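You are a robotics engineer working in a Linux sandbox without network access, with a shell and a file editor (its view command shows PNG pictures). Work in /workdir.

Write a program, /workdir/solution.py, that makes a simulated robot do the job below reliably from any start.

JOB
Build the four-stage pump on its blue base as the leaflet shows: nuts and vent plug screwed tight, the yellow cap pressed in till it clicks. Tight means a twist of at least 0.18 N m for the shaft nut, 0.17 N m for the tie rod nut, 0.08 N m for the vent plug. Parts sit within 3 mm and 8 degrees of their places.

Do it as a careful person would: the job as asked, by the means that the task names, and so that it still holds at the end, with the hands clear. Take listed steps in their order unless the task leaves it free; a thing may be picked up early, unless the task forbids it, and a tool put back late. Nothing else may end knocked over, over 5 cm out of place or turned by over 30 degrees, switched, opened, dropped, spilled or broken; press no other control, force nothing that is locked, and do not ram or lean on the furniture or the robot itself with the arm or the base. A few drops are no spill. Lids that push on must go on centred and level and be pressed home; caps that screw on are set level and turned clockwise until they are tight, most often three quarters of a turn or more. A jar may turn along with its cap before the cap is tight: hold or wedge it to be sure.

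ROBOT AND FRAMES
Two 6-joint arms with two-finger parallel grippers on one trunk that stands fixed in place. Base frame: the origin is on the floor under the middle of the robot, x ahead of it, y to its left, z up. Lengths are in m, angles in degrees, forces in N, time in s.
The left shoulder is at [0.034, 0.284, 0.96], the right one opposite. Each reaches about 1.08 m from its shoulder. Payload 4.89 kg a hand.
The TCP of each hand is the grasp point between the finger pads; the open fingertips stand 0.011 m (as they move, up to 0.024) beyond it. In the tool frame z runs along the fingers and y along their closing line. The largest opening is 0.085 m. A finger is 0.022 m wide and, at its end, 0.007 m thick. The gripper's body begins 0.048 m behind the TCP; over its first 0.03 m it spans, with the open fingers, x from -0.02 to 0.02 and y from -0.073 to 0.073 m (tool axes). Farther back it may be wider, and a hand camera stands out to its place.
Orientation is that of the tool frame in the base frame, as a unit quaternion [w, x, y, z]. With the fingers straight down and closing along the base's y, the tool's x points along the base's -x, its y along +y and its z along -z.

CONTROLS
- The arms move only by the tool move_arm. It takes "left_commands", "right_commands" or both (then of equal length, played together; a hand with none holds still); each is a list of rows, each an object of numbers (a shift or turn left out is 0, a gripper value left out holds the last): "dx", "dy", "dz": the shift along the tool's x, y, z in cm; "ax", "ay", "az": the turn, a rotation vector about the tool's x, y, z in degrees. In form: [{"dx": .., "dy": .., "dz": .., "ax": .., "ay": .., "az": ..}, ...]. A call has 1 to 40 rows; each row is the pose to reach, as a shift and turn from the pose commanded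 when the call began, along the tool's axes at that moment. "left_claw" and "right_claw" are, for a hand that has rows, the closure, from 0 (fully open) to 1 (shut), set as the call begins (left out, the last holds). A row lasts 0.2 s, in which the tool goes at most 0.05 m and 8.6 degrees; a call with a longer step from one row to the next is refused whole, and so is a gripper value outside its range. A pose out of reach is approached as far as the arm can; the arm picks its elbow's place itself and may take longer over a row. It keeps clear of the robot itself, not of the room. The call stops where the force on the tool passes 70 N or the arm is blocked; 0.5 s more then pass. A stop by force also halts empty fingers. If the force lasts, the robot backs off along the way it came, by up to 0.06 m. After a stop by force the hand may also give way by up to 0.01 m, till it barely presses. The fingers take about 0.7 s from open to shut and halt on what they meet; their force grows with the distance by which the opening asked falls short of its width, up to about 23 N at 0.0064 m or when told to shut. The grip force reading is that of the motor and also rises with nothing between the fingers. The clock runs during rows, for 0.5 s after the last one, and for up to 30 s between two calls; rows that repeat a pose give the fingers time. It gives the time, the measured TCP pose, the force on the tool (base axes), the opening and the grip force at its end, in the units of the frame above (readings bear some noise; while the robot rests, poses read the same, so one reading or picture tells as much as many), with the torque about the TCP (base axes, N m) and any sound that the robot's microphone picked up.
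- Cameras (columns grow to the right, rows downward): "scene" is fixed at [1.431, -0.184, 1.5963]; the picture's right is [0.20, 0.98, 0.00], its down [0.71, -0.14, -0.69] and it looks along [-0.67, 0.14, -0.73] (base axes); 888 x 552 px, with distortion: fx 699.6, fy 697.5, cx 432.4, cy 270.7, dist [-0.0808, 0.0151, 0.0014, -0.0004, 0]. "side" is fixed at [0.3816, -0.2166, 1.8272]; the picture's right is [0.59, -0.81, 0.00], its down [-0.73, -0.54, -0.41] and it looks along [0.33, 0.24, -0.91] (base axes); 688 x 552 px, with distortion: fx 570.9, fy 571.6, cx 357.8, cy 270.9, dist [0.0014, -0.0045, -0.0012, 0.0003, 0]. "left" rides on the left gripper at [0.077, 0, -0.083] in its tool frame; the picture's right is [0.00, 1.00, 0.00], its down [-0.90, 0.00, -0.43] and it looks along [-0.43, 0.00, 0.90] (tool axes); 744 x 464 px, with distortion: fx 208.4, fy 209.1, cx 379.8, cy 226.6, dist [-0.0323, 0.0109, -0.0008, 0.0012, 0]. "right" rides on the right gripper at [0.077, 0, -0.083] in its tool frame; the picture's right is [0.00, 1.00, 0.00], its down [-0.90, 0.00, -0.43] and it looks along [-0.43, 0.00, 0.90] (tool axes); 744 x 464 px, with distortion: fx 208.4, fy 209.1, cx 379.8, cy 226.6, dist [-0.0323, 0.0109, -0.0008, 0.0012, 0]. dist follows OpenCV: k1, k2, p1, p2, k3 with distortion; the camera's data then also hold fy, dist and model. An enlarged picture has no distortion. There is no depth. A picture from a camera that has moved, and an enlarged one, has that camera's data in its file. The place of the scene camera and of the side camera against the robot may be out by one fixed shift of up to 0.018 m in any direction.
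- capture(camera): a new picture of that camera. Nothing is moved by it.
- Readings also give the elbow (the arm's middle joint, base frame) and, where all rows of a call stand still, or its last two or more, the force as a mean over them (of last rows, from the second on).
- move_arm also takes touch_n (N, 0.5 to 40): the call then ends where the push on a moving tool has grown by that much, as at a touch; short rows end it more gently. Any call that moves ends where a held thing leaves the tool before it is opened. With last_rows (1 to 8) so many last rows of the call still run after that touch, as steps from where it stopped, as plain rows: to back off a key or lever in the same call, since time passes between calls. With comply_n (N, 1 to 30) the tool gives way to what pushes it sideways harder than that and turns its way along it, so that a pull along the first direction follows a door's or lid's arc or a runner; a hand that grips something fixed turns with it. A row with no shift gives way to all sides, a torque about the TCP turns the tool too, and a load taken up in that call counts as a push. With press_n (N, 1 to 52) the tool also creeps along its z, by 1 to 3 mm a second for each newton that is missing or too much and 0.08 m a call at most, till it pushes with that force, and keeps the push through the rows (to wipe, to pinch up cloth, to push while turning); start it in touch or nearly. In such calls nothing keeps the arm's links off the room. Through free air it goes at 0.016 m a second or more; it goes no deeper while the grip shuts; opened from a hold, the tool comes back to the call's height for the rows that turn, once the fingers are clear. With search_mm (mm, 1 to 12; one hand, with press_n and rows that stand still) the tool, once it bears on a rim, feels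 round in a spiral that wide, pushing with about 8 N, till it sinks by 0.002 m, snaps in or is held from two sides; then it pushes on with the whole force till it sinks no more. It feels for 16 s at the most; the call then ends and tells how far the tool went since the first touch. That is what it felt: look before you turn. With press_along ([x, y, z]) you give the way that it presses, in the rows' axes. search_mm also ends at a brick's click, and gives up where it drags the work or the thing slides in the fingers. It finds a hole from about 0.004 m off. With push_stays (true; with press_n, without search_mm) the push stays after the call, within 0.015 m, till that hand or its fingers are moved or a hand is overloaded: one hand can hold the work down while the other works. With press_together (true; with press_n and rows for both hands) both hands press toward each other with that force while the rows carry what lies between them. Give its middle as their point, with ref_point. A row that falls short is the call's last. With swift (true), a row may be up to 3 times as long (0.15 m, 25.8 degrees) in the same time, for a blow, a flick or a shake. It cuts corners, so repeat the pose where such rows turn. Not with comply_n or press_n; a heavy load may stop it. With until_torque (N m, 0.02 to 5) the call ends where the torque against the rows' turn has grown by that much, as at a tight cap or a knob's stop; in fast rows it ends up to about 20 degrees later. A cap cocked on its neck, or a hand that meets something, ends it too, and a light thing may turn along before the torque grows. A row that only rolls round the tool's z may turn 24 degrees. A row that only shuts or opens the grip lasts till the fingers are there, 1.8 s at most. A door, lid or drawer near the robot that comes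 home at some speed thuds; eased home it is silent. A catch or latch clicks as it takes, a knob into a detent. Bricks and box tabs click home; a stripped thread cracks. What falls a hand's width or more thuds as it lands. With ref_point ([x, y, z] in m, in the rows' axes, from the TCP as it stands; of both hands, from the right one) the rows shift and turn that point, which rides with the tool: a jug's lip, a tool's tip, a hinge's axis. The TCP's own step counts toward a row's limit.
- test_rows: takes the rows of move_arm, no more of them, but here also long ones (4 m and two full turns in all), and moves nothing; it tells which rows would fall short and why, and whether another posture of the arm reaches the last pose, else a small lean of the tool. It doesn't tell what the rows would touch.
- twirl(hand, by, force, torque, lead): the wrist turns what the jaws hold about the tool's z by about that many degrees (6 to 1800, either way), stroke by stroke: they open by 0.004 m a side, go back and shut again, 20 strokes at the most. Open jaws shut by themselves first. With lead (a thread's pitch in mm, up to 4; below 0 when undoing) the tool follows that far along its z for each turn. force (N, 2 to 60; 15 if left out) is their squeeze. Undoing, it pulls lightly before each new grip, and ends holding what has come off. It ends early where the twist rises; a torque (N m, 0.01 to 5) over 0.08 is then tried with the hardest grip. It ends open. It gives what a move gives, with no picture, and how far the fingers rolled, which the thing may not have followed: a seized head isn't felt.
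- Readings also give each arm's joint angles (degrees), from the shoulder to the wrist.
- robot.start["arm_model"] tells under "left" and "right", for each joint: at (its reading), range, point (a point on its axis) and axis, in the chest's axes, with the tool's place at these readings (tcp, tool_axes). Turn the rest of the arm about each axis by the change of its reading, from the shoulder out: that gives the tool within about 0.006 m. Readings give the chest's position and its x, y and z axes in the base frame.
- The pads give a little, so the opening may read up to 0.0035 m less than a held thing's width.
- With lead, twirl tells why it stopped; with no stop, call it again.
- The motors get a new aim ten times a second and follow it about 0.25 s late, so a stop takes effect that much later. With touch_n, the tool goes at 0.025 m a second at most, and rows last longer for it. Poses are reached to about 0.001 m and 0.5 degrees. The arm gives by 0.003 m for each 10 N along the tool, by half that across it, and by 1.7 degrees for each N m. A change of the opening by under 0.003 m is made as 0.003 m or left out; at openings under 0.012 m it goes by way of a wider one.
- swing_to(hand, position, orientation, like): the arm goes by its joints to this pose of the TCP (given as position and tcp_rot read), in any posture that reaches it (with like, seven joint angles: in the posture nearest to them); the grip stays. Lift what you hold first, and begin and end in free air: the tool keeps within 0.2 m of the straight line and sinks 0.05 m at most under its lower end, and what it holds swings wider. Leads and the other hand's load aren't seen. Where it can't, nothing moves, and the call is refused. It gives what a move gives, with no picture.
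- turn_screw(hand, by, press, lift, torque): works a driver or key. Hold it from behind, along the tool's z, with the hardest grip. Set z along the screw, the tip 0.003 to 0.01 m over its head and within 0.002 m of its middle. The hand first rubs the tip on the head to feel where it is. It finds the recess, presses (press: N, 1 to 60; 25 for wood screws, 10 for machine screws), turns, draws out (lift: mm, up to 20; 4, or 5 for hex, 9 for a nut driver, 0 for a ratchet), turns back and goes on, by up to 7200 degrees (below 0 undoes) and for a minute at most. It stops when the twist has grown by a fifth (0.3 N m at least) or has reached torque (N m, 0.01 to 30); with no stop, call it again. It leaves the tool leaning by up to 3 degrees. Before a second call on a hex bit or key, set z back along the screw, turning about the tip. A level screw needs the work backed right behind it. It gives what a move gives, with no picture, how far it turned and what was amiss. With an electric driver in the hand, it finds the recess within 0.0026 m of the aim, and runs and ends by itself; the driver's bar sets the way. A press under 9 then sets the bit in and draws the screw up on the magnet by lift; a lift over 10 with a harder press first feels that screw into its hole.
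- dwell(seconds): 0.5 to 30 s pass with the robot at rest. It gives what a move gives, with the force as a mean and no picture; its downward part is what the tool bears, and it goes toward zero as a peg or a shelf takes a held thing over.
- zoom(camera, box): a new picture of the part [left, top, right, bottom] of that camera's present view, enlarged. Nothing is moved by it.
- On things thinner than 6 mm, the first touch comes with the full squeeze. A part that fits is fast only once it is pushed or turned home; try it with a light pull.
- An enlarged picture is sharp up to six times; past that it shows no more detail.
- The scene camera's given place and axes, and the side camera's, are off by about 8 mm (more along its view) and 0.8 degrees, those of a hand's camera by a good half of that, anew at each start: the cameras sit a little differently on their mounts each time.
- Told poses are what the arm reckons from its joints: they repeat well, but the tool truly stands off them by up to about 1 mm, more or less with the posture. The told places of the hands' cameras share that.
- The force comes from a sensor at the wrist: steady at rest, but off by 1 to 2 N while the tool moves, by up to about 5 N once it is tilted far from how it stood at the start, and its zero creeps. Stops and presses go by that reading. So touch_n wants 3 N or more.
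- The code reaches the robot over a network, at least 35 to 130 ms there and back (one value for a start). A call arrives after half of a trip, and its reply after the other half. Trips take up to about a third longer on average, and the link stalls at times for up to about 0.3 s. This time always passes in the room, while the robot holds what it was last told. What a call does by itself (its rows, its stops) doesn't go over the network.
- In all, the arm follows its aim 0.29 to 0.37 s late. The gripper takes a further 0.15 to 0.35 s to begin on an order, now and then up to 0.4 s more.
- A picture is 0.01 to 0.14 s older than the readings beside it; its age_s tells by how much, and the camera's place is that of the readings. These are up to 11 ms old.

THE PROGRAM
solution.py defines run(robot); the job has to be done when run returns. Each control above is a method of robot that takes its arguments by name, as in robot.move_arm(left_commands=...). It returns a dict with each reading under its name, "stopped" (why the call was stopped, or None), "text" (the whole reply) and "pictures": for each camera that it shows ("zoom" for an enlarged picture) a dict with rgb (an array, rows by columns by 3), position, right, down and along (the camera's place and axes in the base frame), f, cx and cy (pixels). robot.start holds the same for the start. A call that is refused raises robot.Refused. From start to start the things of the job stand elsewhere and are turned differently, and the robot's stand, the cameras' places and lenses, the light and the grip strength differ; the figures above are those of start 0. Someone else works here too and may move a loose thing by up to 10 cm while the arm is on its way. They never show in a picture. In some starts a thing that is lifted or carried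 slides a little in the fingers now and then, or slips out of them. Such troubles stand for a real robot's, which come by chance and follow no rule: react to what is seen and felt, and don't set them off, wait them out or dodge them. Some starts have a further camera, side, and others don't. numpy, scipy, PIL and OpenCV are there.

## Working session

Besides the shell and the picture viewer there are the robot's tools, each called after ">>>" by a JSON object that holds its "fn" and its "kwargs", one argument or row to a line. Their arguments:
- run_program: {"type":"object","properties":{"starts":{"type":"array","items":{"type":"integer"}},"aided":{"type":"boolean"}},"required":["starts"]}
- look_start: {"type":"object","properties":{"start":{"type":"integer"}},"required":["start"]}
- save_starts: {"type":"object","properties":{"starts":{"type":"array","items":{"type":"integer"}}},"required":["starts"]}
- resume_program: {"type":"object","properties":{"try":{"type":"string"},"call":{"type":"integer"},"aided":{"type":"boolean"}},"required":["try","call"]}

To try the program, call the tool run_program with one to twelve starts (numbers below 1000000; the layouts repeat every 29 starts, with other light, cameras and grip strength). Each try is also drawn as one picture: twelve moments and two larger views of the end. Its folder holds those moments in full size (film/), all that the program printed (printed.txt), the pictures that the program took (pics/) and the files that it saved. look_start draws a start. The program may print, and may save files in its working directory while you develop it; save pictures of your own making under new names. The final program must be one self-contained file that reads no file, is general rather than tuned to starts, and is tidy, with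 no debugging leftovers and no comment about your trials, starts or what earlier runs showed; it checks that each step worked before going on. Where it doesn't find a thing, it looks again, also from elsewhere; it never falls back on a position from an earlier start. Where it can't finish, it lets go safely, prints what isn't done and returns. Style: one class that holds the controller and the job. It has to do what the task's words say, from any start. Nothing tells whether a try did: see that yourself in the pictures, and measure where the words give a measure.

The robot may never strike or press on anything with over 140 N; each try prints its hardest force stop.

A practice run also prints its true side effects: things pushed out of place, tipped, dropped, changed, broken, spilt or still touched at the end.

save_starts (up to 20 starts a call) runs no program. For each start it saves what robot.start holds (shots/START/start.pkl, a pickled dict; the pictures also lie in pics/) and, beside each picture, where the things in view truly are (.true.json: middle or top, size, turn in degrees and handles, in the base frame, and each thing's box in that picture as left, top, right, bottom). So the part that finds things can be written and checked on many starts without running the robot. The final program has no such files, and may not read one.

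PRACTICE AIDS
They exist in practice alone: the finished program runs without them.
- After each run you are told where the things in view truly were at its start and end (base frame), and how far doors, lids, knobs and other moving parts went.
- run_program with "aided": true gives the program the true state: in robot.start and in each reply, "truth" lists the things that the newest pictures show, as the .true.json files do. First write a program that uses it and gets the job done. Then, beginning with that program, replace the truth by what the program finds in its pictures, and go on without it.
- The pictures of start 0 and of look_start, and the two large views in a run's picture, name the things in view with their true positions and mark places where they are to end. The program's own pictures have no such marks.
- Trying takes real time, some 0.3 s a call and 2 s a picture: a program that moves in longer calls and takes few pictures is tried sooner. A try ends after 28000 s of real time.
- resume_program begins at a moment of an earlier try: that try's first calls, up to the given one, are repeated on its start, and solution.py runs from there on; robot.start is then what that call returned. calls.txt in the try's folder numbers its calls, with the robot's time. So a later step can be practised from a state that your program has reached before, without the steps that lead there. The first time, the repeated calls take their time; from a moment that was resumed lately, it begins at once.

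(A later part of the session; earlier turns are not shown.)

```bash
cd /workdir && ls && ls dev src runs | head -120 && wc -l src/*.py && cat dev/make.py
```

```text
dev
pics
runs
shots
solution.py
src
start0
dev:
ba0.py
bak
d_job_013.txt
e1.py
e2.py
e3.py
e4.py
e5.py
e6.py
e7.py
e8.py
ev.sh
ev1.py
ev10.py
ev11.py
ev12.py
ev2.py
ev3.py
ev4.py
ev5.py
ev6.py
ev7.py
ev8.py
ev9.py
exp1.py
exp2.py
exp3.py
lg.sh
lib0.py
make.py
mm.py
mock.py
mont.py
prof.py
pv.py
reach.py
slips.py
sub.py
t1.py
t2.py
t3.py
t4.py
t5.py
t6.py
t7.py
tail.py
tq.py
unwrap.py
x1.py
x2.py
x3.py
x4.py
x5.py
x6.py
x7.py

runs:
002_start0
003_start0
004_start0
005_start0
006_start0
006_start1
006_start2
006_start4
007_start0
007_start11
007_start12
007_start16
007_start18
007_start3
007_start5
007_start8
008_start4
009_start4
010_start4
011_start4
012_start4
013_start0
013_start11
013_start4
014_start16
014_start3
014_start5
014_start8
015_start11
015_start12
015_start16
015_start18
015_start3
015_start5
016_start0
016_start1
016_start18
016_start2
016_start3
016_start4
016_start5
016_start8
017_start10
017_start13
017_start14
017_start15
017_start17
017_start19
017_start47
017_start6
017_start7
017_start9
018_start47
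019_start13
020_start1
020_start2
020_start3
020_start5
020_start8
021_start29
021_start30
021_start31
  105 src/a_head.py
  185 src/a_kinds.py
  134 src/b_body.py
  260 src/c_view.py
  908 src/d_job.py
 1592 total
"""make.py [final | extra.py [try call]]"""
import sys,glob,pickle,gzip,zlib,base64
src='\n\n'.join(open(f).read().rstrip('\n')+'\n' for f in sorted(glob.glob('/workdir/src/*.py')))
a=sys.argv[1:]
if a[:1]==['final']: src+='\n\ndef run(robot):\n    PumpBuilder(robot).build()\n'
else:
    src+=open('/workdir/dev/tail.py').read()
    if a and a[0]!='-': src+=open(a[0]).read()
    if len(a)>2:
        st=pickle.load(gzip.open(f'/workdir/runs/{a[1]}/states.pkl.gz'))[int(a[2])]
        src+=f'RESUME={base64.b64encode(zlib.compress(st))!r}\n'
compile(src,'solution.py','exec')
open('/workdir/solution.py','w').write(src)
```

```bash
cd /workdir && cat src/a_head.py src/a_kinds.py src/b_body.py
```

```text
"""Builds the four-stage pump: four times impeller, sleeve and chamber, then the shaft nut, the
discharge head, two tie rod nuts, the vent plug and the cap.

Lengths are in millimetres and angles in degrees; only the calls to the robot convert them.
A pose is a 4 x 4 matrix. A part's frame has its origin under the part's middle and z along its axis.
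"""
import contextlib
import itertools
from dataclasses import dataclass
from functools import cached_property, partial
from typing import NamedTuple

import cv2
import numpy as np
from numpy.linalg import inv, norm
from scipy.ndimage import binary_fill_holes, binary_opening, maximum_filter1d
from scipy.optimize import least_squares
from scipy.spatial import KDTree
from scipy.spatial.transform import Rotation

HANDS = ("left", "right")
SIDE = {"left": 1, "right": -1}
UP = np.array([0.0, 0.0, 1.0])
BENCH = 740.0


# Poses

def pose(position=(0, 0, 0), turn=(0, 0, 0)):
    """The pose with this position and rotation vector."""
    matrix = np.eye(4)
    matrix[:3, :3] = cv2.Rodrigues(np.radians(np.asarray(turn, float)))[0]
    matrix[:3, 3] = position
    return matrix


def upright(position, yaw=0.0):
    return pose(position, (0, 0, yaw))


def shifted(matrix, shift):
    moved = matrix.copy()
    moved[:3, 3] += shift
    return moved


def turned(matrix, yaw):
    """The pose, turned round the vertical through its origin."""
    return upright(matrix[:3, 3], yaw) @ shifted(matrix, -matrix[:3, 3])


def apply(matrix, points):
    return np.asarray(points, float) @ matrix[:3, :3].T + matrix[:3, 3]


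def turn_of(matrix):
    return Rotation.from_matrix(matrix[:3, :3]).as_rotvec(degrees=True)


def tool_pose(x, y, z, yaw, lean):
    """The tool with its fingers down. A positive lean swings them ahead, away from the camera's side."""
    return upright((x, y, z), yaw) @ pose(turn=(0, 180 - lean, 0))


def coordinates(tool):
    """The arguments of tool_pose that give this pose."""
    return np.append(tool[:3, 3], (yaw_of(tool), lean_of(tool)))


def yaw_of(matrix):
    return np.degrees(np.arctan2(-matrix[0, 1], matrix[1, 1]))


def lean_of(tool):
    return np.degrees(np.arctan2(-tool[2, 0], -tool[2, 2]))


def tilt_of(matrix):
    return np.degrees(np.arccos(np.clip(matrix[2, 2], -1, 1)))


def wrapped(angle):
    return (angle + 180) % 360 - 180


def apart(a, b):
    """The level distance between two poses."""
    return float(norm(a[:2, 3] - b[:2, 3]))


def ring(radius, height, centre=(0, 0), count=48):
    """Points on a level circle: each row holds a position and the tangent there."""
    angle = (np.arange(count) + 0.5) * 2 * np.pi / count
    cos, sin, zero = np.cos(angle), np.sin(angle), np.zeros(count)
    return np.c_[centre[0] + radius * cos, centre[1] + radius * sin, zero + height, -sin, cos, zero]


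def flanks(radius, bottom, top, centre, eye):
    """Points on the two outlines of an upright cylinder as the eye sees it, in the form of ring."""
    sight = eye - (centre[0], centre[1], top)
    across = np.cross(sight, UP)
    count = int((top - bottom) * norm(across) / norm(sight) / 1.2)
    across *= radius / norm(across)
    return np.reshape([(*(centre[:2] + side * across[:2]), z, *UP)
                       for side in (1, -1) for z in np.linspace(bottom, top, count + 2)[1:-1]], (-1, 6))
# The parts

class Drum(NamedTuple):
    """An upright cylinder."""
    radius: float
    bottom: float
    top: float
    centre: tuple = (0, 0)

    def points(self):
        """Points on its side and its top."""
        rings = [(self.radius, z) for z in np.linspace(self.top, self.bottom, int(self.top - self.bottom) // 7 + 2)]
        rings += [(radius, self.top) for radius in np.arange(self.radius - 6, 0, -6.0)]
        return np.vstack([ring(radius, z, self.centre, int(radius) + 5)[:, :3] for radius, z in rings])

    def hides(self, points, eye):
        """Whether the line from each point to the eye passes through the drum."""
        sight, offset = eye - points, points[:, :2] - self.centre
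        ends = (np.array([[self.bottom + 0.3], [self.top - 0.3]]) - points[:, 2]) / (sight[:, 2] + 1e-9)
        first, last = np.sort(np.clip(ends, 0, 1), axis=0)
        nearest = np.clip(-np.sum(offset * sight[:, :2], axis=1) / np.sum(sight[:, :2] ** 2, axis=1), first, last)
        return (last > first) & (np.hypot(*(offset + nearest[:, None] * sight[:, :2]).T) < self.radius - 0.3)


def unhidden(edges, drums, eye):
    """The edge points whose line of sight passes through none of the drums."""
    return edges[~np.any([drum.hides(edges[:, :3], eye) for drum in drums], axis=0)]


@dataclass(frozen=True)
class Kind:
    """The look and the measures of one kind of part."""
    name: str
    colour: str
    grip: float   # height of the fingertips over the part's foot when it is held
    face: tuple   # (radius, height) of a ring on the top face that shows the colour
    drums: tuple  # what the part is made up of, the gripped drum first
    rims: tuple   # its round edges, as arguments of ring

    @property
    def radius(self):
        return self.drums[0].radius

    @property
    def height(self):
        return max(drum.top for drum in self.drums)

    @property
    def waist(self):
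        """The height of the gripped drum's middle."""
        return (self.drums[0].bottom + self.drums[0].top) / 2

    @property
    def extent(self):
        return max(drum.radius + np.hypot(*drum.centre) for drum in self.drums)

    @cached_property
    def points(self):
        return np.vstack([drum.points() for drum in self.drums])

    def lying(self, middle, yaw, tilt):
        """The pose with the gripped drum's middle at this point, tipped over toward the yaw."""
        return upright(middle, yaw) @ pose(turn=(0, tilt, 0)) @ pose((0, 0, -self.waist))

    def edges(self, eye):
        """The edges that show from the eye, both in the part's frame."""
        edges = [ring(*rim) for rim in self.rims] + [flanks(*drum, eye) for drum in self.drums]
        return unhidden(np.vstack(edges), self.drums, eye)


@dataclass(eq=False)
class Part:
    kind: Kind
    pose: np.ndarray
    score: float = 1.0  # how well the pictures bear it out
    sure: bool = True   # whether its kind and its attitude are beyond doubt
    level: float = 0.0  # how far over the bench it lies

    @property
    def middle(self):
        return apply(self.pose, (0, 0, self.kind.waist))

    @property
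    def points(self):
        return apply(self.pose, self.kind.points)

    @property
    def standing(self):
        return tilt_of(self.pose) < 10

    @property
    def flat(self):
        """Whether it lies on a face rather than on its side."""
        return abs(tilt_of(self.pose) - 90) > 50

    @property
    def bottom(self):
        return self.points[:, 2].min()

    def overlaps(self, other):
        return norm((self.middle - other.middle)[:2]) < 0.8 * (self.kind.radius + other.kind.radius)

    def rest_on(self, bench):
        """Sets the pose to rights: at its level over the bench, and quite upright if it stands."""
        if self.standing:
            self.pose = upright(self.middle, yaw_of(self.pose))
        self.pose = shifted(self.pose, (bench + self.level - self.bottom) * UP)


@dataclass(frozen=True)
class Step:
    """The fitting of one part."""
    kind: Kind
    seat: tuple          # where its foot ends, in the base's frame
    entry: float         # the height of its foot as it begins to go on or in
    rest: float = 0.0    # how far over the seat it comes to rest until it is screwed or pressed
    pitch: float = 0.0
    torque: float = 0.0  # N m


# The base's frame has its origin on the bench under the shaft, and the inlet toward -x.
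PLATE = (48.0, 72.0, 10.0)
RODS = ((0, 47), (0, -47))
ROD_TOP = 174.0
SHAFT_TOP = 144.0
HEAD_SEAT = 126.0
BODY = Drum(37, 10, 38)
INLET = Drum(14, 10, 38, (-48, 0))
POSTS = (Drum(5, 44, 127), Drum(4, 128, SHAFT_TOP), *(Drum(3, 25, ROD_TOP, rod) for rod in RODS))
BASE_POINTS = np.vstack([np.mgrid[-1:1:14j, -1:1:21j, 1:2].reshape(3, -1).T * PLATE]
                        + [drum.points() for drum in (BODY, INLET, *POSTS)])
VENT = Drum(8, 30, 40, (-18.7, 0))
PORT = Drum(13, 30, 38, (14.3, 0))
LUG_POINTS = np.vstack([Drum(12, 22, 30, rod).points() for rod in RODS])

IMPELLER = Kind("impeller", "yellow", 1.0, (18, 7.3), (Drum(23.5, 0, 7.3), Drum(8, 7, 11)),
                ((23.4, 0), (23.6, 7.5), (12, 7.7), (8, 10.7), (5.5, 0)))
SLEEVE = Kind("sleeve", "black", 1.2, (6.8, 11), (Drum(8.5, 0, 11),), ((8.5, 0), (8.5, 11)))
CHAMBER = Kind("chamber", "grey", 9.0, (24.5, 25), (Drum(30, 0, 22), Drum(26, 21, 25)),
               ((30, 0), (30, 22), (11, 25), (27.3, 0)))
SHAFT_NUT = Kind("shaft nut", "grey", 5.5, (9, 14), (Drum(13, 4, 14), Drum(8, 0, 5)),
                 ((13.1, 4), (13.1, 14), (5.1, 14), (8, 0), (5.1, 0)))
HEAD = Kind("discharge head", "blue", 10.0, (26, 30),
            (Drum(30, 0, 30), VENT, PORT, *(Drum(9, 22, 30, rod) for rod in RODS)),
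            ((30, 0), (26.4, 0), (30, 29.7), (8, 40, VENT.centre), (13, 38, PORT.centre),
             *((radius, z, rod, 24) for rod in RODS for radius in (4.5, 9) for z in (22, 30))))
ROD_NUT = Kind("tie rod nut", "yellow", 3.0, (7.5, 14), (Drum(11, 4, 14), Drum(7, 0, 5)),
               ((11, 4), (11, 14), (4.1, 14), (7, 0), (4.1, 0)))
PLUG = Kind("vent plug", "red", 9.0, (6, 19), (Drum(10, 7, 19), Drum(4, 0, 8)),
            ((10, 7), (10, 18), (9.05, 19), (3.3, 0)))
CAP = Kind("cap", "yellow", 7.0, (7, 15), (Drum(12, 6, 15), Drum(8, 0, 7)),
           ((12, 6), (12, 14), (11.05, 15), (7.5, 0)))
KINDS = (CHAMBER, HEAD, IMPELLER, SHAFT_NUT, CAP, ROD_NUT, PLUG, SLEEVE)

TIES = tuple(Step(ROD_NUT, (*rod, HEAD_SEAT + 30), ROD_TOP, 6.0, 1.0, 0.17) for rod in RODS)
STEPS = (
    *(Step(kind, (0, 0, height + 22 * stage), SHAFT_TOP) for stage in range(4)
      for kind, height in ((IMPELLER, 42.0), (SLEEVE, 53.0), (CHAMBER, 38.0))),
    Step(SHAFT_NUT, (0, 0, 130.0), SHAFT_TOP, 7.0, 1.25, 0.18),
    Step(HEAD, (0, 0, HEAD_SEAT), ROD_TOP - 22),
    *TIES,
    Step(PLUG, (*VENT.centre, HEAD_SEAT + VENT.top - 6.4), HEAD_SEAT + VENT.top, 3.0, 1.0, 0.08),
    Step(CAP, (*PORT.centre, HEAD_SEAT + PORT.top - 6), HEAD_SEAT + PORT.top, 1.5),
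)


def plate_edges(eye):
    """The outline of the base's plate."""
    x, y, z = PLATE
    corners = np.array([(x, -y, z - 2), (x, y, z - 2), (-x, y, z - 2), (-x, -y, z - 2)])
    edges = []
    for a, b in zip(corners, np.roll(corners, -1, axis=0)):
        side = np.c_[np.linspace(a, b, 26)[1:-1], np.tile((b - a) / norm(b - a), (24, 1))]
        if np.cross(b - a, UP) @ (eye - a) > 0:
            side[:, 2] = 2
        edges.append(side)
    return np.vstack(edges)


def base_edges(fitted, eye):
    """The edges of the plate, the seat, the shaft and the tie rods that the fitted parts leave in view."""
    rings = [ring(26, 40, count=96), ring(3, SHAFT_TOP, count=24)] + [ring(2.2, ROD_TOP, rod, 24) for rod in RODS]
    drums = [Drum(part.kind.radius, z, z + part.kind.height, (x, y))
             for part in fitted for x, y, z in [part.pose[:3, 3]]]
    return unhidden(np.vstack([plate_edges(eye)] + rings + [flanks(*post, eye) for post in POSTS]), [BODY] + drums, eye)
# The arms

YAWS = range(-130, 131, 10)
LEANS = (0, 2, 4, 7, 10, 14, 18, 22, 26, 30, 34, 38, 42)


def fingertip(gap):
    """How far the fingertips stand beyond the TCP; they swing on links of 57.5 mm."""
    return np.sqrt(57.5 ** 2 - (gap / 2 - 5.7) ** 2) - 33


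def grasp(kind, yaw, lean):
    """The tool's pose in the frame of the part that it holds. Leaning pads grip near their lower corner."""
    offset = np.clip(0.37 * lean, -8, 8)
    height = kind.grip + (11 - abs(offset)) * np.sin(np.radians(abs(lean)))
    return tool_pose(0, 0, height, yaw, lean) @ pose((-offset, 0, -fingertip(2 * kind.radius)))


def pinch(part, yaw, lean):
    """The tool's pose on a part in any attitude. The pads reach just past its middle, with their lower corner
    clear of what it lies on."""
    depth, angle = part.kind.radius / 5, np.radians(lean)
    room = part.middle[2] - part.bottom - 1 - depth * np.cos(angle)
    offset = np.sign(lean) * np.clip(11 - room / max(abs(np.sin(angle)), 0.01), 0, 8)
    return tool_pose(*part.middle, yaw, lean) @ pose((-offset, 0, depth - fingertip(2 * part.kind.radius)))


def rightings(part):
    """Ways to take a fallen part, each with the hand's lean that stands it up or, from upside down, on its side.
    The upside-down head is stood on a lug instead, from where it tips upright."""
    heading, tilt = np.degrees(np.arctan2(part.pose[1, 2], part.pose[0, 2])), tilt_of(part.pose)
    if part.kind is HEAD and tilt > 140:
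        return [(pinch(part, yaw_of(part.pose) + side, lean), end)
                for lean, end in ((-52, 52), (45, -58)) for side in (90, -90)]
    turn = min(tilt, 90) if tilt < 98 else tilt - 90
    yaws = range(0, 360, 20) if tilt > 170 else [heading]
    lows = sorted(np.linspace(-52, 38 - turn, 1 + int(90 - turn) // 10), key=lambda low: abs(2 * low + turn))
    return [(pinch(part, yaw + side, lean), end)
            for low in lows for side, lean, end in ((0, low, low + turn), (180, low + turn, low)) for yaw in yaws]


def liftings(part):
    """Ways to take a fallen part that leave it as it lies, in the form of rightings."""
    yaws = range(0, 360, 15) if part.flat else {round(yaw_of(take)) for take, _ in rightings(part)}
    for lean, yaw in itertools.product((0, 10, -10, 20, -20, 30, -30, 40, -40), yaws):
        yield pinch(part, yaw, lean), lean


def handlings(part):
    """All ways to take a part and set it down elsewhere, in the form of rightings, the best first."""
    if not part.standing:
        return itertools.chain(rightings(part), liftings(part))
    holds = [(0, lean) for lean in LEANS] + [(shift, lean) for lean in (0, -10, -20, -30, -40) for shift in (0, 5, -5)]
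    return ((part.pose @ grasp(part.kind, yaw, lean) @ pose((shift, 0, 0)), lean)
            for shift, lean in holds for yaw in range(0, 360, 10))


def placing(goal, held):
    """The tool's pose that brings a part to the goal; held is the part's pose in the tool's frame."""
    tool = tool_pose(*coordinates(goal @ inv(held)))
    return shifted(tool, (goal - tool @ held)[:3, 3])


def arm_line(hand, tool):
    """The arm's joints from the wrist back to the elbow, and by how much it could still stretch."""
    shoulder = np.array([60, 420 * SIDE[hand], 960])
    wrist = apply(tool, (0, 0, -242))
    x, y, _ = wrist - shoulder
    pan = np.arctan2(y, x) + SIDE[hand] * np.arcsin(134 / np.hypot(x, y))
    across = np.array([-np.sin(pan), np.cos(pan), 0])
    ahead = np.cross(tool[:3, 2], across)
    ahead /= norm(ahead)
    knuckle = wrist - 100 * ahead
    forearm = knuckle + 134 * SIDE[hand] * across
    span = norm(forearm - shoulder)
    along = (forearm - shoulder) / span
    upper = min(425, (span ** 2 + 425 ** 2 - 392 ** 2) / (2 * span))
    elbow = shoulder + upper * along + np.sqrt(425 ** 2 - upper ** 2) * np.cross(along, across)
    return (wrist, knuckle - 20 * ahead, forearm, elbow), 811 - span


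def within_reach(hand, tool):
    """The pose, drawn toward the shoulder if the arm would fall short of it."""
    while True:
        joints, spare = arm_line(hand, tool)
        if spare >= 0:
            return tool
        back = (joints[3] - joints[2]) * (1, 1, 0)
        tool = shifted(tool, back * (0.5 - spare) / norm(back))


def hand_boxes(gap):
    """Boxes round the hand, in the tool's frame. Those of a finger stand for its mirror image too."""
    half, tip = gap / 2, fingertip(gap)
    return [
        ((-11, half, tip - 40), (11, half + 8, tip)),        # pad
        ((-14, half, tip - 45), (14, half + 18, tip - 24)),  # finger
        ((-20, half, -78), (20, half + 31, tip - 44)),       # its links
        ((-20, -64, -95), (20, 64, -48)),                    # palm
        ((-58, -22, -125), (100, 22, -76)),                  # camera and its counterpart
        ((-38, -38, -250), (38, 38, -78)),                   # wrist
    ]


def clearance(hand, tool, gap, obstacles, load=None):
    """The room between obstacle points and the hand, its arm and its load (points in the tool's frame)."""
    local = (obstacles - tool[:3, 3]) @ tool[:3, :3]
    local[:, 1] = np.abs(local[:, 1])
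    local = local[(np.abs(local[:, 0] - 20) < 100) & (local[:, 1] < 95) & (local[:, 2] < 60)]
    room = min(np.maximum(low - local, local - high).max(axis=1).min(initial=20)
               for low, high in np.array(hand_boxes(gap)))
    if load is not None:
        load = apply(tool, load)
        middle = load[:, :2].mean(axis=0)
        beside = norm(obstacles[:, :2] - middle, axis=1) - norm(load[:, :2] - middle, axis=1).max()
        room = min(room, np.maximum(beside, load[:, 2].min() - obstacles[:, 2]).min())
    for a, b in itertools.pairwise(arm_line(hand, tool)[0]):
        tall = obstacles[obstacles[:, 2] > min(a[2], b[2]) - 72]
        share = np.clip((tall - a) @ (b - a) / np.sum((b - a) ** 2), 0, 1)
        room = min(room, norm(tall - a - np.outer(share, b - a), axis=1).min(initial=100) - 52)
    return room


def roomy(hand, tools, kind, play, obstacles, rise, needed):
    """Those of the poses that the hand, open by the play round a part, can take with the needed room
    and leave by the rise, the roomiest first."""
    rated = []
    for tool in tools:
        if abs(yaw_of(tool)) < max(YAWS) + 5 and all(arm_line(hand, shifted(tool, z * UP))[1] > 0 for z in (rise, 0)):
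            tips = apply(tool, [(x, 0, fingertip(2 * kind.radius)) for x in (-11, 11)])[:, 2].min()
            room = min(clearance(hand, tool, 2 * kind.radius + play, obstacles[obstacles[:, 2] > tips + 0.5]), 8)
            if room > needed:
                rated.append((room - abs(yaw_of(tool)) / 200, tool))
    return [tool for _, tool in sorted(rated, key=lambda rating: -rating[0])]
```

```bash
cd /workdir && cat src/c_view.py
```

```text
# Pictures

def sample(image, pixels):
    columns, rows = np.moveaxis(pixels.astype(np.float32), -1, 0)
    return cv2.remap(image, columns, rows, cv2.INTER_LINEAR) if rows.size else rows


class View:
    """One picture without distortion, and what can be measured in it."""

    def __init__(self, picture, mount, tool, gap):
        self.image = cv2.GaussianBlur(picture["rgb"].astype(np.float32), (0, 0), 0.8)
        self.focal = picture["f"]
        self.centre = np.array([picture["cx"], picture["cy"]])
        self.size = np.array(self.image.shape[1::-1])
        axes = Rotation.from_matrix(np.transpose([picture[axis] for axis in ("right", "down", "along")]))
        self.told = pose(1000 * np.array(picture["position"]), axes.as_rotvec(degrees=True))
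        self.mount, self.tool, self.gap = mount, tool, gap

    @property
    def camera(self):
        return self.told @ self.mount

    @property
    def eye(self):
        return self.camera[:3, 3]

    def project(self, points):
        local = (points - self.eye) @ self.camera[:3, :3]
        return self.focal * local[..., :2] / np.maximum(local[..., 2:], 1) + self.centre

    def ground(self, pixel, height):
        ray = self.camera[:3, :3] @ np.append((pixel - self.centre) / self.focal, 1)
        return self.eye + ray * (height - self.eye[2]) / min(ray[2], -0.2)

    @cached_property
    def open(self):
        """A mask of what the fingers leave in view."""
        mask = np.pad(np.ones(self.size[::-1] - 6, np.float32), 3)
        for box, side in itertools.product(hand_boxes(self.gap)[:3], (1, -1)):
            corners = self.project(apply(self.tool, np.array(list(itertools.product(*zip(*box)))) * (1, side, 1)))
            cv2.fillConvexPoly(mask, cv2.convexHull(corners.astype(np.int32)), 0)
        return mask

    def shows(self, points):
        return sample(self.open, self.project(points)[None])[0] > 0.5

    @cached_property
    def colours(self):
        """A mask for each colour. Colours are judged against the green mat, which cancels the light."""
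        log = np.log(self.image + 6)
        few = log[::4, ::4].reshape(-1, 3)
        green = (2 * few[:, 1] - few[:, 0] - few[:, 2] > 0.2) & (few[:, 1] > few[:, [0, 2]].max(axis=1))
        log -= np.median(few[green] if green.any() else few, axis=0)
        red, light, blue = log[..., 0] - log[..., 1], log[..., 1], log[..., 2] - log[..., 1]
        plain = (red < 0.6) & (blue > 0.03) & (blue - red < 0.25)
        masks = {
            "mat": (np.abs(red) < 0.12) & (np.abs(blue) < 0.14) & (light > -0.8),
            "yellow": (red > 0.1) & (red < 0.95) & (blue < -0.1) & (red - blue > 0.33) & (light > -1.0),
            "red": (red > 0.65) & (blue > -0.1),
            "blue": blue - red > 0.3,
            "black": (light < -0.5) & (red > 0.08) & plain,
            "grey": (light > -0.45) & (red > 0.12) & plain,
        }
        return {name: mask * self.open for name, mask in masks.items()}

    def share(self, colour, points):
        """The share of these points, as far as they are in view, that show the colour."""
        return float(sample(self.colours[colour], self.project(points)[None]).sum()
                     / max(self.shows(points).sum(), len(points) / 2))

    def contrast(self, pixels, normals, reach):
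        """Edge strength (0 to 1) along each normal, at every pixel from -reach to reach."""
        along = pixels[:, None] + normals[:, None] * np.arange(-reach - 1, reach + 2)[:, None]
        profile = sample(self.image, along)
        level = cv2.blur(profile.mean(axis=2), (9, 1)) + 25
        step = norm(profile[:, 2:] - profile[:, :-2], axis=2) / level[:, 1:-1]
        step *= np.all((along[:, 1:-1] > 2) & (along[:, 1:-1] < self.size - 3), axis=2)
        return step / (step + 0.2)

    def fit_part(self, kind, start, spans):
        found, support = fit_edges([self], kind.edges, start, spans)
        return Part(kind, found, support * self.likeness(kind, found))

    def follow(self, part, span):
        """The part, moved on the level by up to the span until it lies on its edges in the picture."""
        level = pose((0, 0, part.kind.waist), -turn_of(part.pose))
        spin = 0 if part.flat and part.kind is not HEAD else span
        return Part(part.kind, *fit_edges([self], part.kind.edges, part.pose, (span, span, 0, 0, 0, spin), level))

    def confirms(self, part):
        """Whether a part's face shows its colour. The largest parts shine, but their edges cannot be mistaken."""
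        kind = part.kind
        return kind in (CHAMBER, HEAD) or self.share(kind.colour, apply(part.pose, ring(*kind.face)[:, :3])) > 0.3

    def likeness(self, kind, where):
        """How well the colours suit a part at this pose (0 to 1): its face, its middle and its surroundings."""
        def share(radius, height):
            return self.share(kind.colour, apply(where, ring(radius, height)[:, :3]))

        face = min(1.0, share(*kind.face) / (0.55 if kind is HEAD else 0.8))
        alone = min(1.0, 2 * (1 - share(kind.radius + 3, kind.face[1])))
        if kind in (ROD_NUT, SHAFT_NUT, CAP):
            middle, around = (sample(self.image, self.project(apply(where, ring(radius, kind.face[1])[:, :3]))[None])
                              for radius in (1.5, kind.face[0]))
            bored = np.percentile(middle[..., 1], 20) < 0.75 * np.median(around[..., 1])
            face *= bored != (kind is CAP)
        return face * alone

    def blobs(self, colour, radius, height):
        """The middles of patches of a colour that are about this wide, on the level plane at this height."""
        corners = [self.ground(self.size * corner, height)[:2] for corner in ((0, 0), (0, 1), (1, 0), (1, 1))]
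        low, high = np.maximum(np.min(corners, 0), (450, -900)), np.minimum(np.max(corners, 0), (1300, 900))
        cell = radius / 6
        if np.any(high - low < 2 * cell):
            return []
        points = np.stack(np.meshgrid(*map(np.arange, low, high, (cell, cell)), [height]), -1)[:, :, 0]
        distance = np.hypot(*np.mgrid[-12:13, -12:13])
        inner, outer = distance <= 6, (distance > 9) & (distance <= 12)
        mask = sample(self.colours[colour], self.project(points))
        response = cv2.filter2D(mask, -1, inner / inner.sum() - outer / outer.sum())
        response = cv2.GaussianBlur(response, (0, 0), 1.5)
        return points[(response > 0.33) & (response == cv2.dilate(response, np.ones((9, 9))))]

    def find_base(self, bench, fitted):
        """The pose of the base and its score."""
        fits = [(None, 0.0)]
        for blob, yaw in itertools.product(self.blobs("blue", 65, bench + 12), range(0, 180, 20)):
            found, _ = fit_edges([self], plate_edges, upright((*blob[:2], bench), yaw), (30, 30, 0, 0, 0, 11))
            found, score = fit_edges([self], partial(base_edges, fitted), found, (3, 3, 0, 0, 0, 2))
            inlet = np.array([(-57, y, 33) for y in range(-6, 7)])
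            found = max((found, found @ upright((0, 0, 0), 180)), key=lambda base: max(
                self.share("yellow", apply(base, inlet + (x, 0, 0))) for x in range(-4, 5)) + 0.1 * base[0, 0])
            if self.shows(apply(found, ring(70, 10)[:, :3])).mean() > 0.85:
                fits.append((found, score))
        return max(fits, key=lambda fit: fit[1])

    def covers(self, drums, where, point):
        """Whether the line of sight to the point passes through a thing of these drums at this pose."""
        point, eye = apply(inv(where), [point + 0.3 * (point - self.eye), self.eye])
        return not len(unhidden(point[None], drums, eye))

    def passes(self, points, target):
        """Whether the line of sight to the target passes close by any of the points."""
        sight = target - self.eye
        return np.any(norm(np.cross(points - self.eye, sight), axis=1) < 12 * norm(sight))

    def find_parts(self, bench):
        """The parts that stand upright on the mat."""
        found = []
        for kind in KINDS:
            for blob in self.blobs(kind.colour, kind.radius, bench + 0.8 * kind.face[1]):
                if any(self.covers(part.kind.drums, part.pose, blob) for part in found):
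                    continue
                if self.share("mat", blob + ring(kind.radius + 16, 0)[:, :3]) < 0.2:
                    continue
                foot, span = (*blob[:2], bench), 3 + kind.radius / 5
                if kind is HEAD:
                    part = max((self.fit_part(kind, upright(foot, yaw), (14, 14, 0, 0, 0, 16))
                                for yaw in range(0, 360, 30)), key=lambda fit: fit.score)
                else:
                    part = self.fit_part(kind, upright(foot), (span, span, 0, 0, 0, 0))
                if part.score > 0.45 and self.shows(apply(part.pose, ring(kind.radius, kind.face[1])[:, :3])).mean() > 0.8:
                    found.append(part)
        return found


def fit_edges(views, model, start, spans, pivot=np.eye(4)):
    """Lays a model's edges on those of the pictures.

    model gives the edges that show from an eye; spans tells how far to search in x, y, z and about x, y, z
    of the pivot, a pose in the model's frame. Returns the pose and the share of the edge points that found an edge.
    """
    free = np.flatnonzero(spans)
    spans = np.array(spans, float)[free]
    shown = [(view, model(apply(inv(start), view.eye))) for view in views]
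    shown = [(view, edges[view.shows(apply(start, edges[:, :3]))]) for view, edges in shown]
    shown = [(view, edges) for view, edges in shown if len(edges) >= 16]
    if not shown:
        return start, 0.0
    tolerance = np.concatenate([np.maximum(1.2, 0.45 * view.focal / norm(
        apply(start, edges[:, :3]) - view.eye, axis=1)) for view, edges in shown])
    rows = np.arange(len(tolerance))

    def moved(matrix, amounts):
        change = np.zeros(6)
        change[free] = amounts
        return matrix @ pivot @ pose(change[:3], change[3:]) @ inv(pivot)

    def linearised(matrix):
        """How far each edge point moves across its edge for each free unit, and a probe of the pictures there."""
        slopes, lines = [], []
        for view, edges in shown:
            pixels = view.project(apply(matrix, edges[:, :3]))
            tangents = view.project(apply(matrix, edges[:, :3] + 0.1 * edges[:, 3:])) - pixels
            normals = tangents[:, ::-1] * (1, -1) / (norm(tangents, axis=1, keepdims=True) + 1e-9)
            nudged = np.array([apply(moved(matrix, nudge), edges[:, :3]) for nudge in 0.1 * np.eye(len(free))])
            slopes.append(10 * np.sum((view.project(nudged) - pixels) * normals, axis=2).T)
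            lines.append((view, pixels, normals))
        return np.vstack(slopes), lambda reach: np.vstack([View.contrast(*line, reach) for line in lines])

    found, slack = start, np.inf
    count = {1: 41, 2: 25, 3: 15, 4: 9}.get(len(free), 5)
    while slack >= 1.2:
        slope, probe = linearised(found)
        sweep = np.abs(slope) @ spans
        reach, slack = int(sweep.max()) + 2, float(np.median(sweep)) / (count - 1)
        strength = cv2.dilate(probe(reach), np.ones((1, 2 * int(slack / 2) + 1)))
        strength = cv2.GaussianBlur(strength, (0, 1), max(0.5, slack / 2))
        grid = np.stack(np.meshgrid(*[np.linspace(-s, s, count) for s in spans]), -1).reshape(-1, len(free))
        found = moved(found, grid[strength[rows, np.rint(grid @ slope.T).astype(int) + reach].sum(axis=1).argmax()])
        spans = spans * min(0.6, 3.5 / (count - 1))
    reach = int(2 * tolerance.max()) + 2
    offsets = np.arange(1 - reach, reach)
    for _ in range(4):
        slope, probe = linearised(found)
        strength = probe(reach)
        before, middle, after = strength[:, :-2], strength[:, 1:-1], strength[:, 2:]
        peaks = middle * (middle >= before) * (middle > after)
        best = (peaks * np.exp(-0.25 * (offsets / tolerance[:, None]) ** 2)).argmax(axis=1)
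        a, b, c = before[rows, best], middle[rows, best], after[rows, best]
        miss = offsets[best] + np.clip(0.5 * (c - a) / np.maximum(2 * b - a - c, 1e-6), -0.5, 0.5)
        weight = np.minimum(peaks[rows, best], 0.5) / (1 + (miss / tolerance) ** 2)
        weighted = slope * weight[:, None]
        found = moved(found, np.linalg.solve(weighted.T @ weighted + 0.05 * np.eye(len(free)),
                                             weighted.T @ (miss * weight)))
    return found, float(np.mean((peaks[rows, best] > 0.25) & (np.abs(miss) < tolerance)))


def best_fits(views, kind, starts, stages, pivot):
    """Fits a part from several starts and through the spans of each stage, in which the worse fits drop out."""
    for spans in stages:
        parts = sorted((Part(kind, *fit_edges(views, kind.edges, start, spans, pivot)) for start in starts),
                       key=lambda part: -part.score)
        starts = [part.pose for part in parts[:min(1 + len(parts) // 2, 20)]]
    return parts


def identify(views, kind, point, bench):
    """The part that lies near the point in any attitude, or None, from pictures taken from several sides."""
    def belief(part):
        return part.score - 0.012 * abs(part.bottom - bench) if part.bottom > bench - 2.3 else 0.0

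    def merit(part):
        """A plain face fits a detailed one too, so the attitude that explains more edges is preferred."""
        return belief(part) * np.cbrt(sum(len(kind.edges(apply(inv(part.pose), view.eye))) for view in views))

    if kind is HEAD:
        attitudes = [(yaw, tilt) for tilt, yaws in ((0, 36), (90, 18), (180, 17))
                     for yaw in np.linspace(0, 360, yaws, endpoint=False)]
    else:
        tilts = np.linspace(0, 180, 9 if kind.radius > 20 else 5)
        attitudes = [(yaw, tilt) for tilt in tilts if tilt <= 90 or kind is not SLEEVE
                     for yaw in np.linspace(0, 360, 1 + int(18 * np.sin(np.radians(tilt))), endpoint=False)]
    starts = [Part(kind, kind.lying(point, *attitude)) for attitude in attitudes]
    starts = [shifted(start.pose, (bench + 4 - start.bottom) * UP) for start in starts]
    span, spin = 6 + kind.extent / 2.5, 6 * (kind is HEAD)
    stages = (span, span, span, 0, 0, 0), (2.5, 2.5, 2.5, 18, 18, 2 * spin), (1.5, 1.5, 1.5, 7, 7, spin)
    parts = best_fits(views, kind, starts, stages, pose((0, 0, kind.waist)))
    return max((part for part in parts if belief(part) > 0.57), key=merit, default=None)
```

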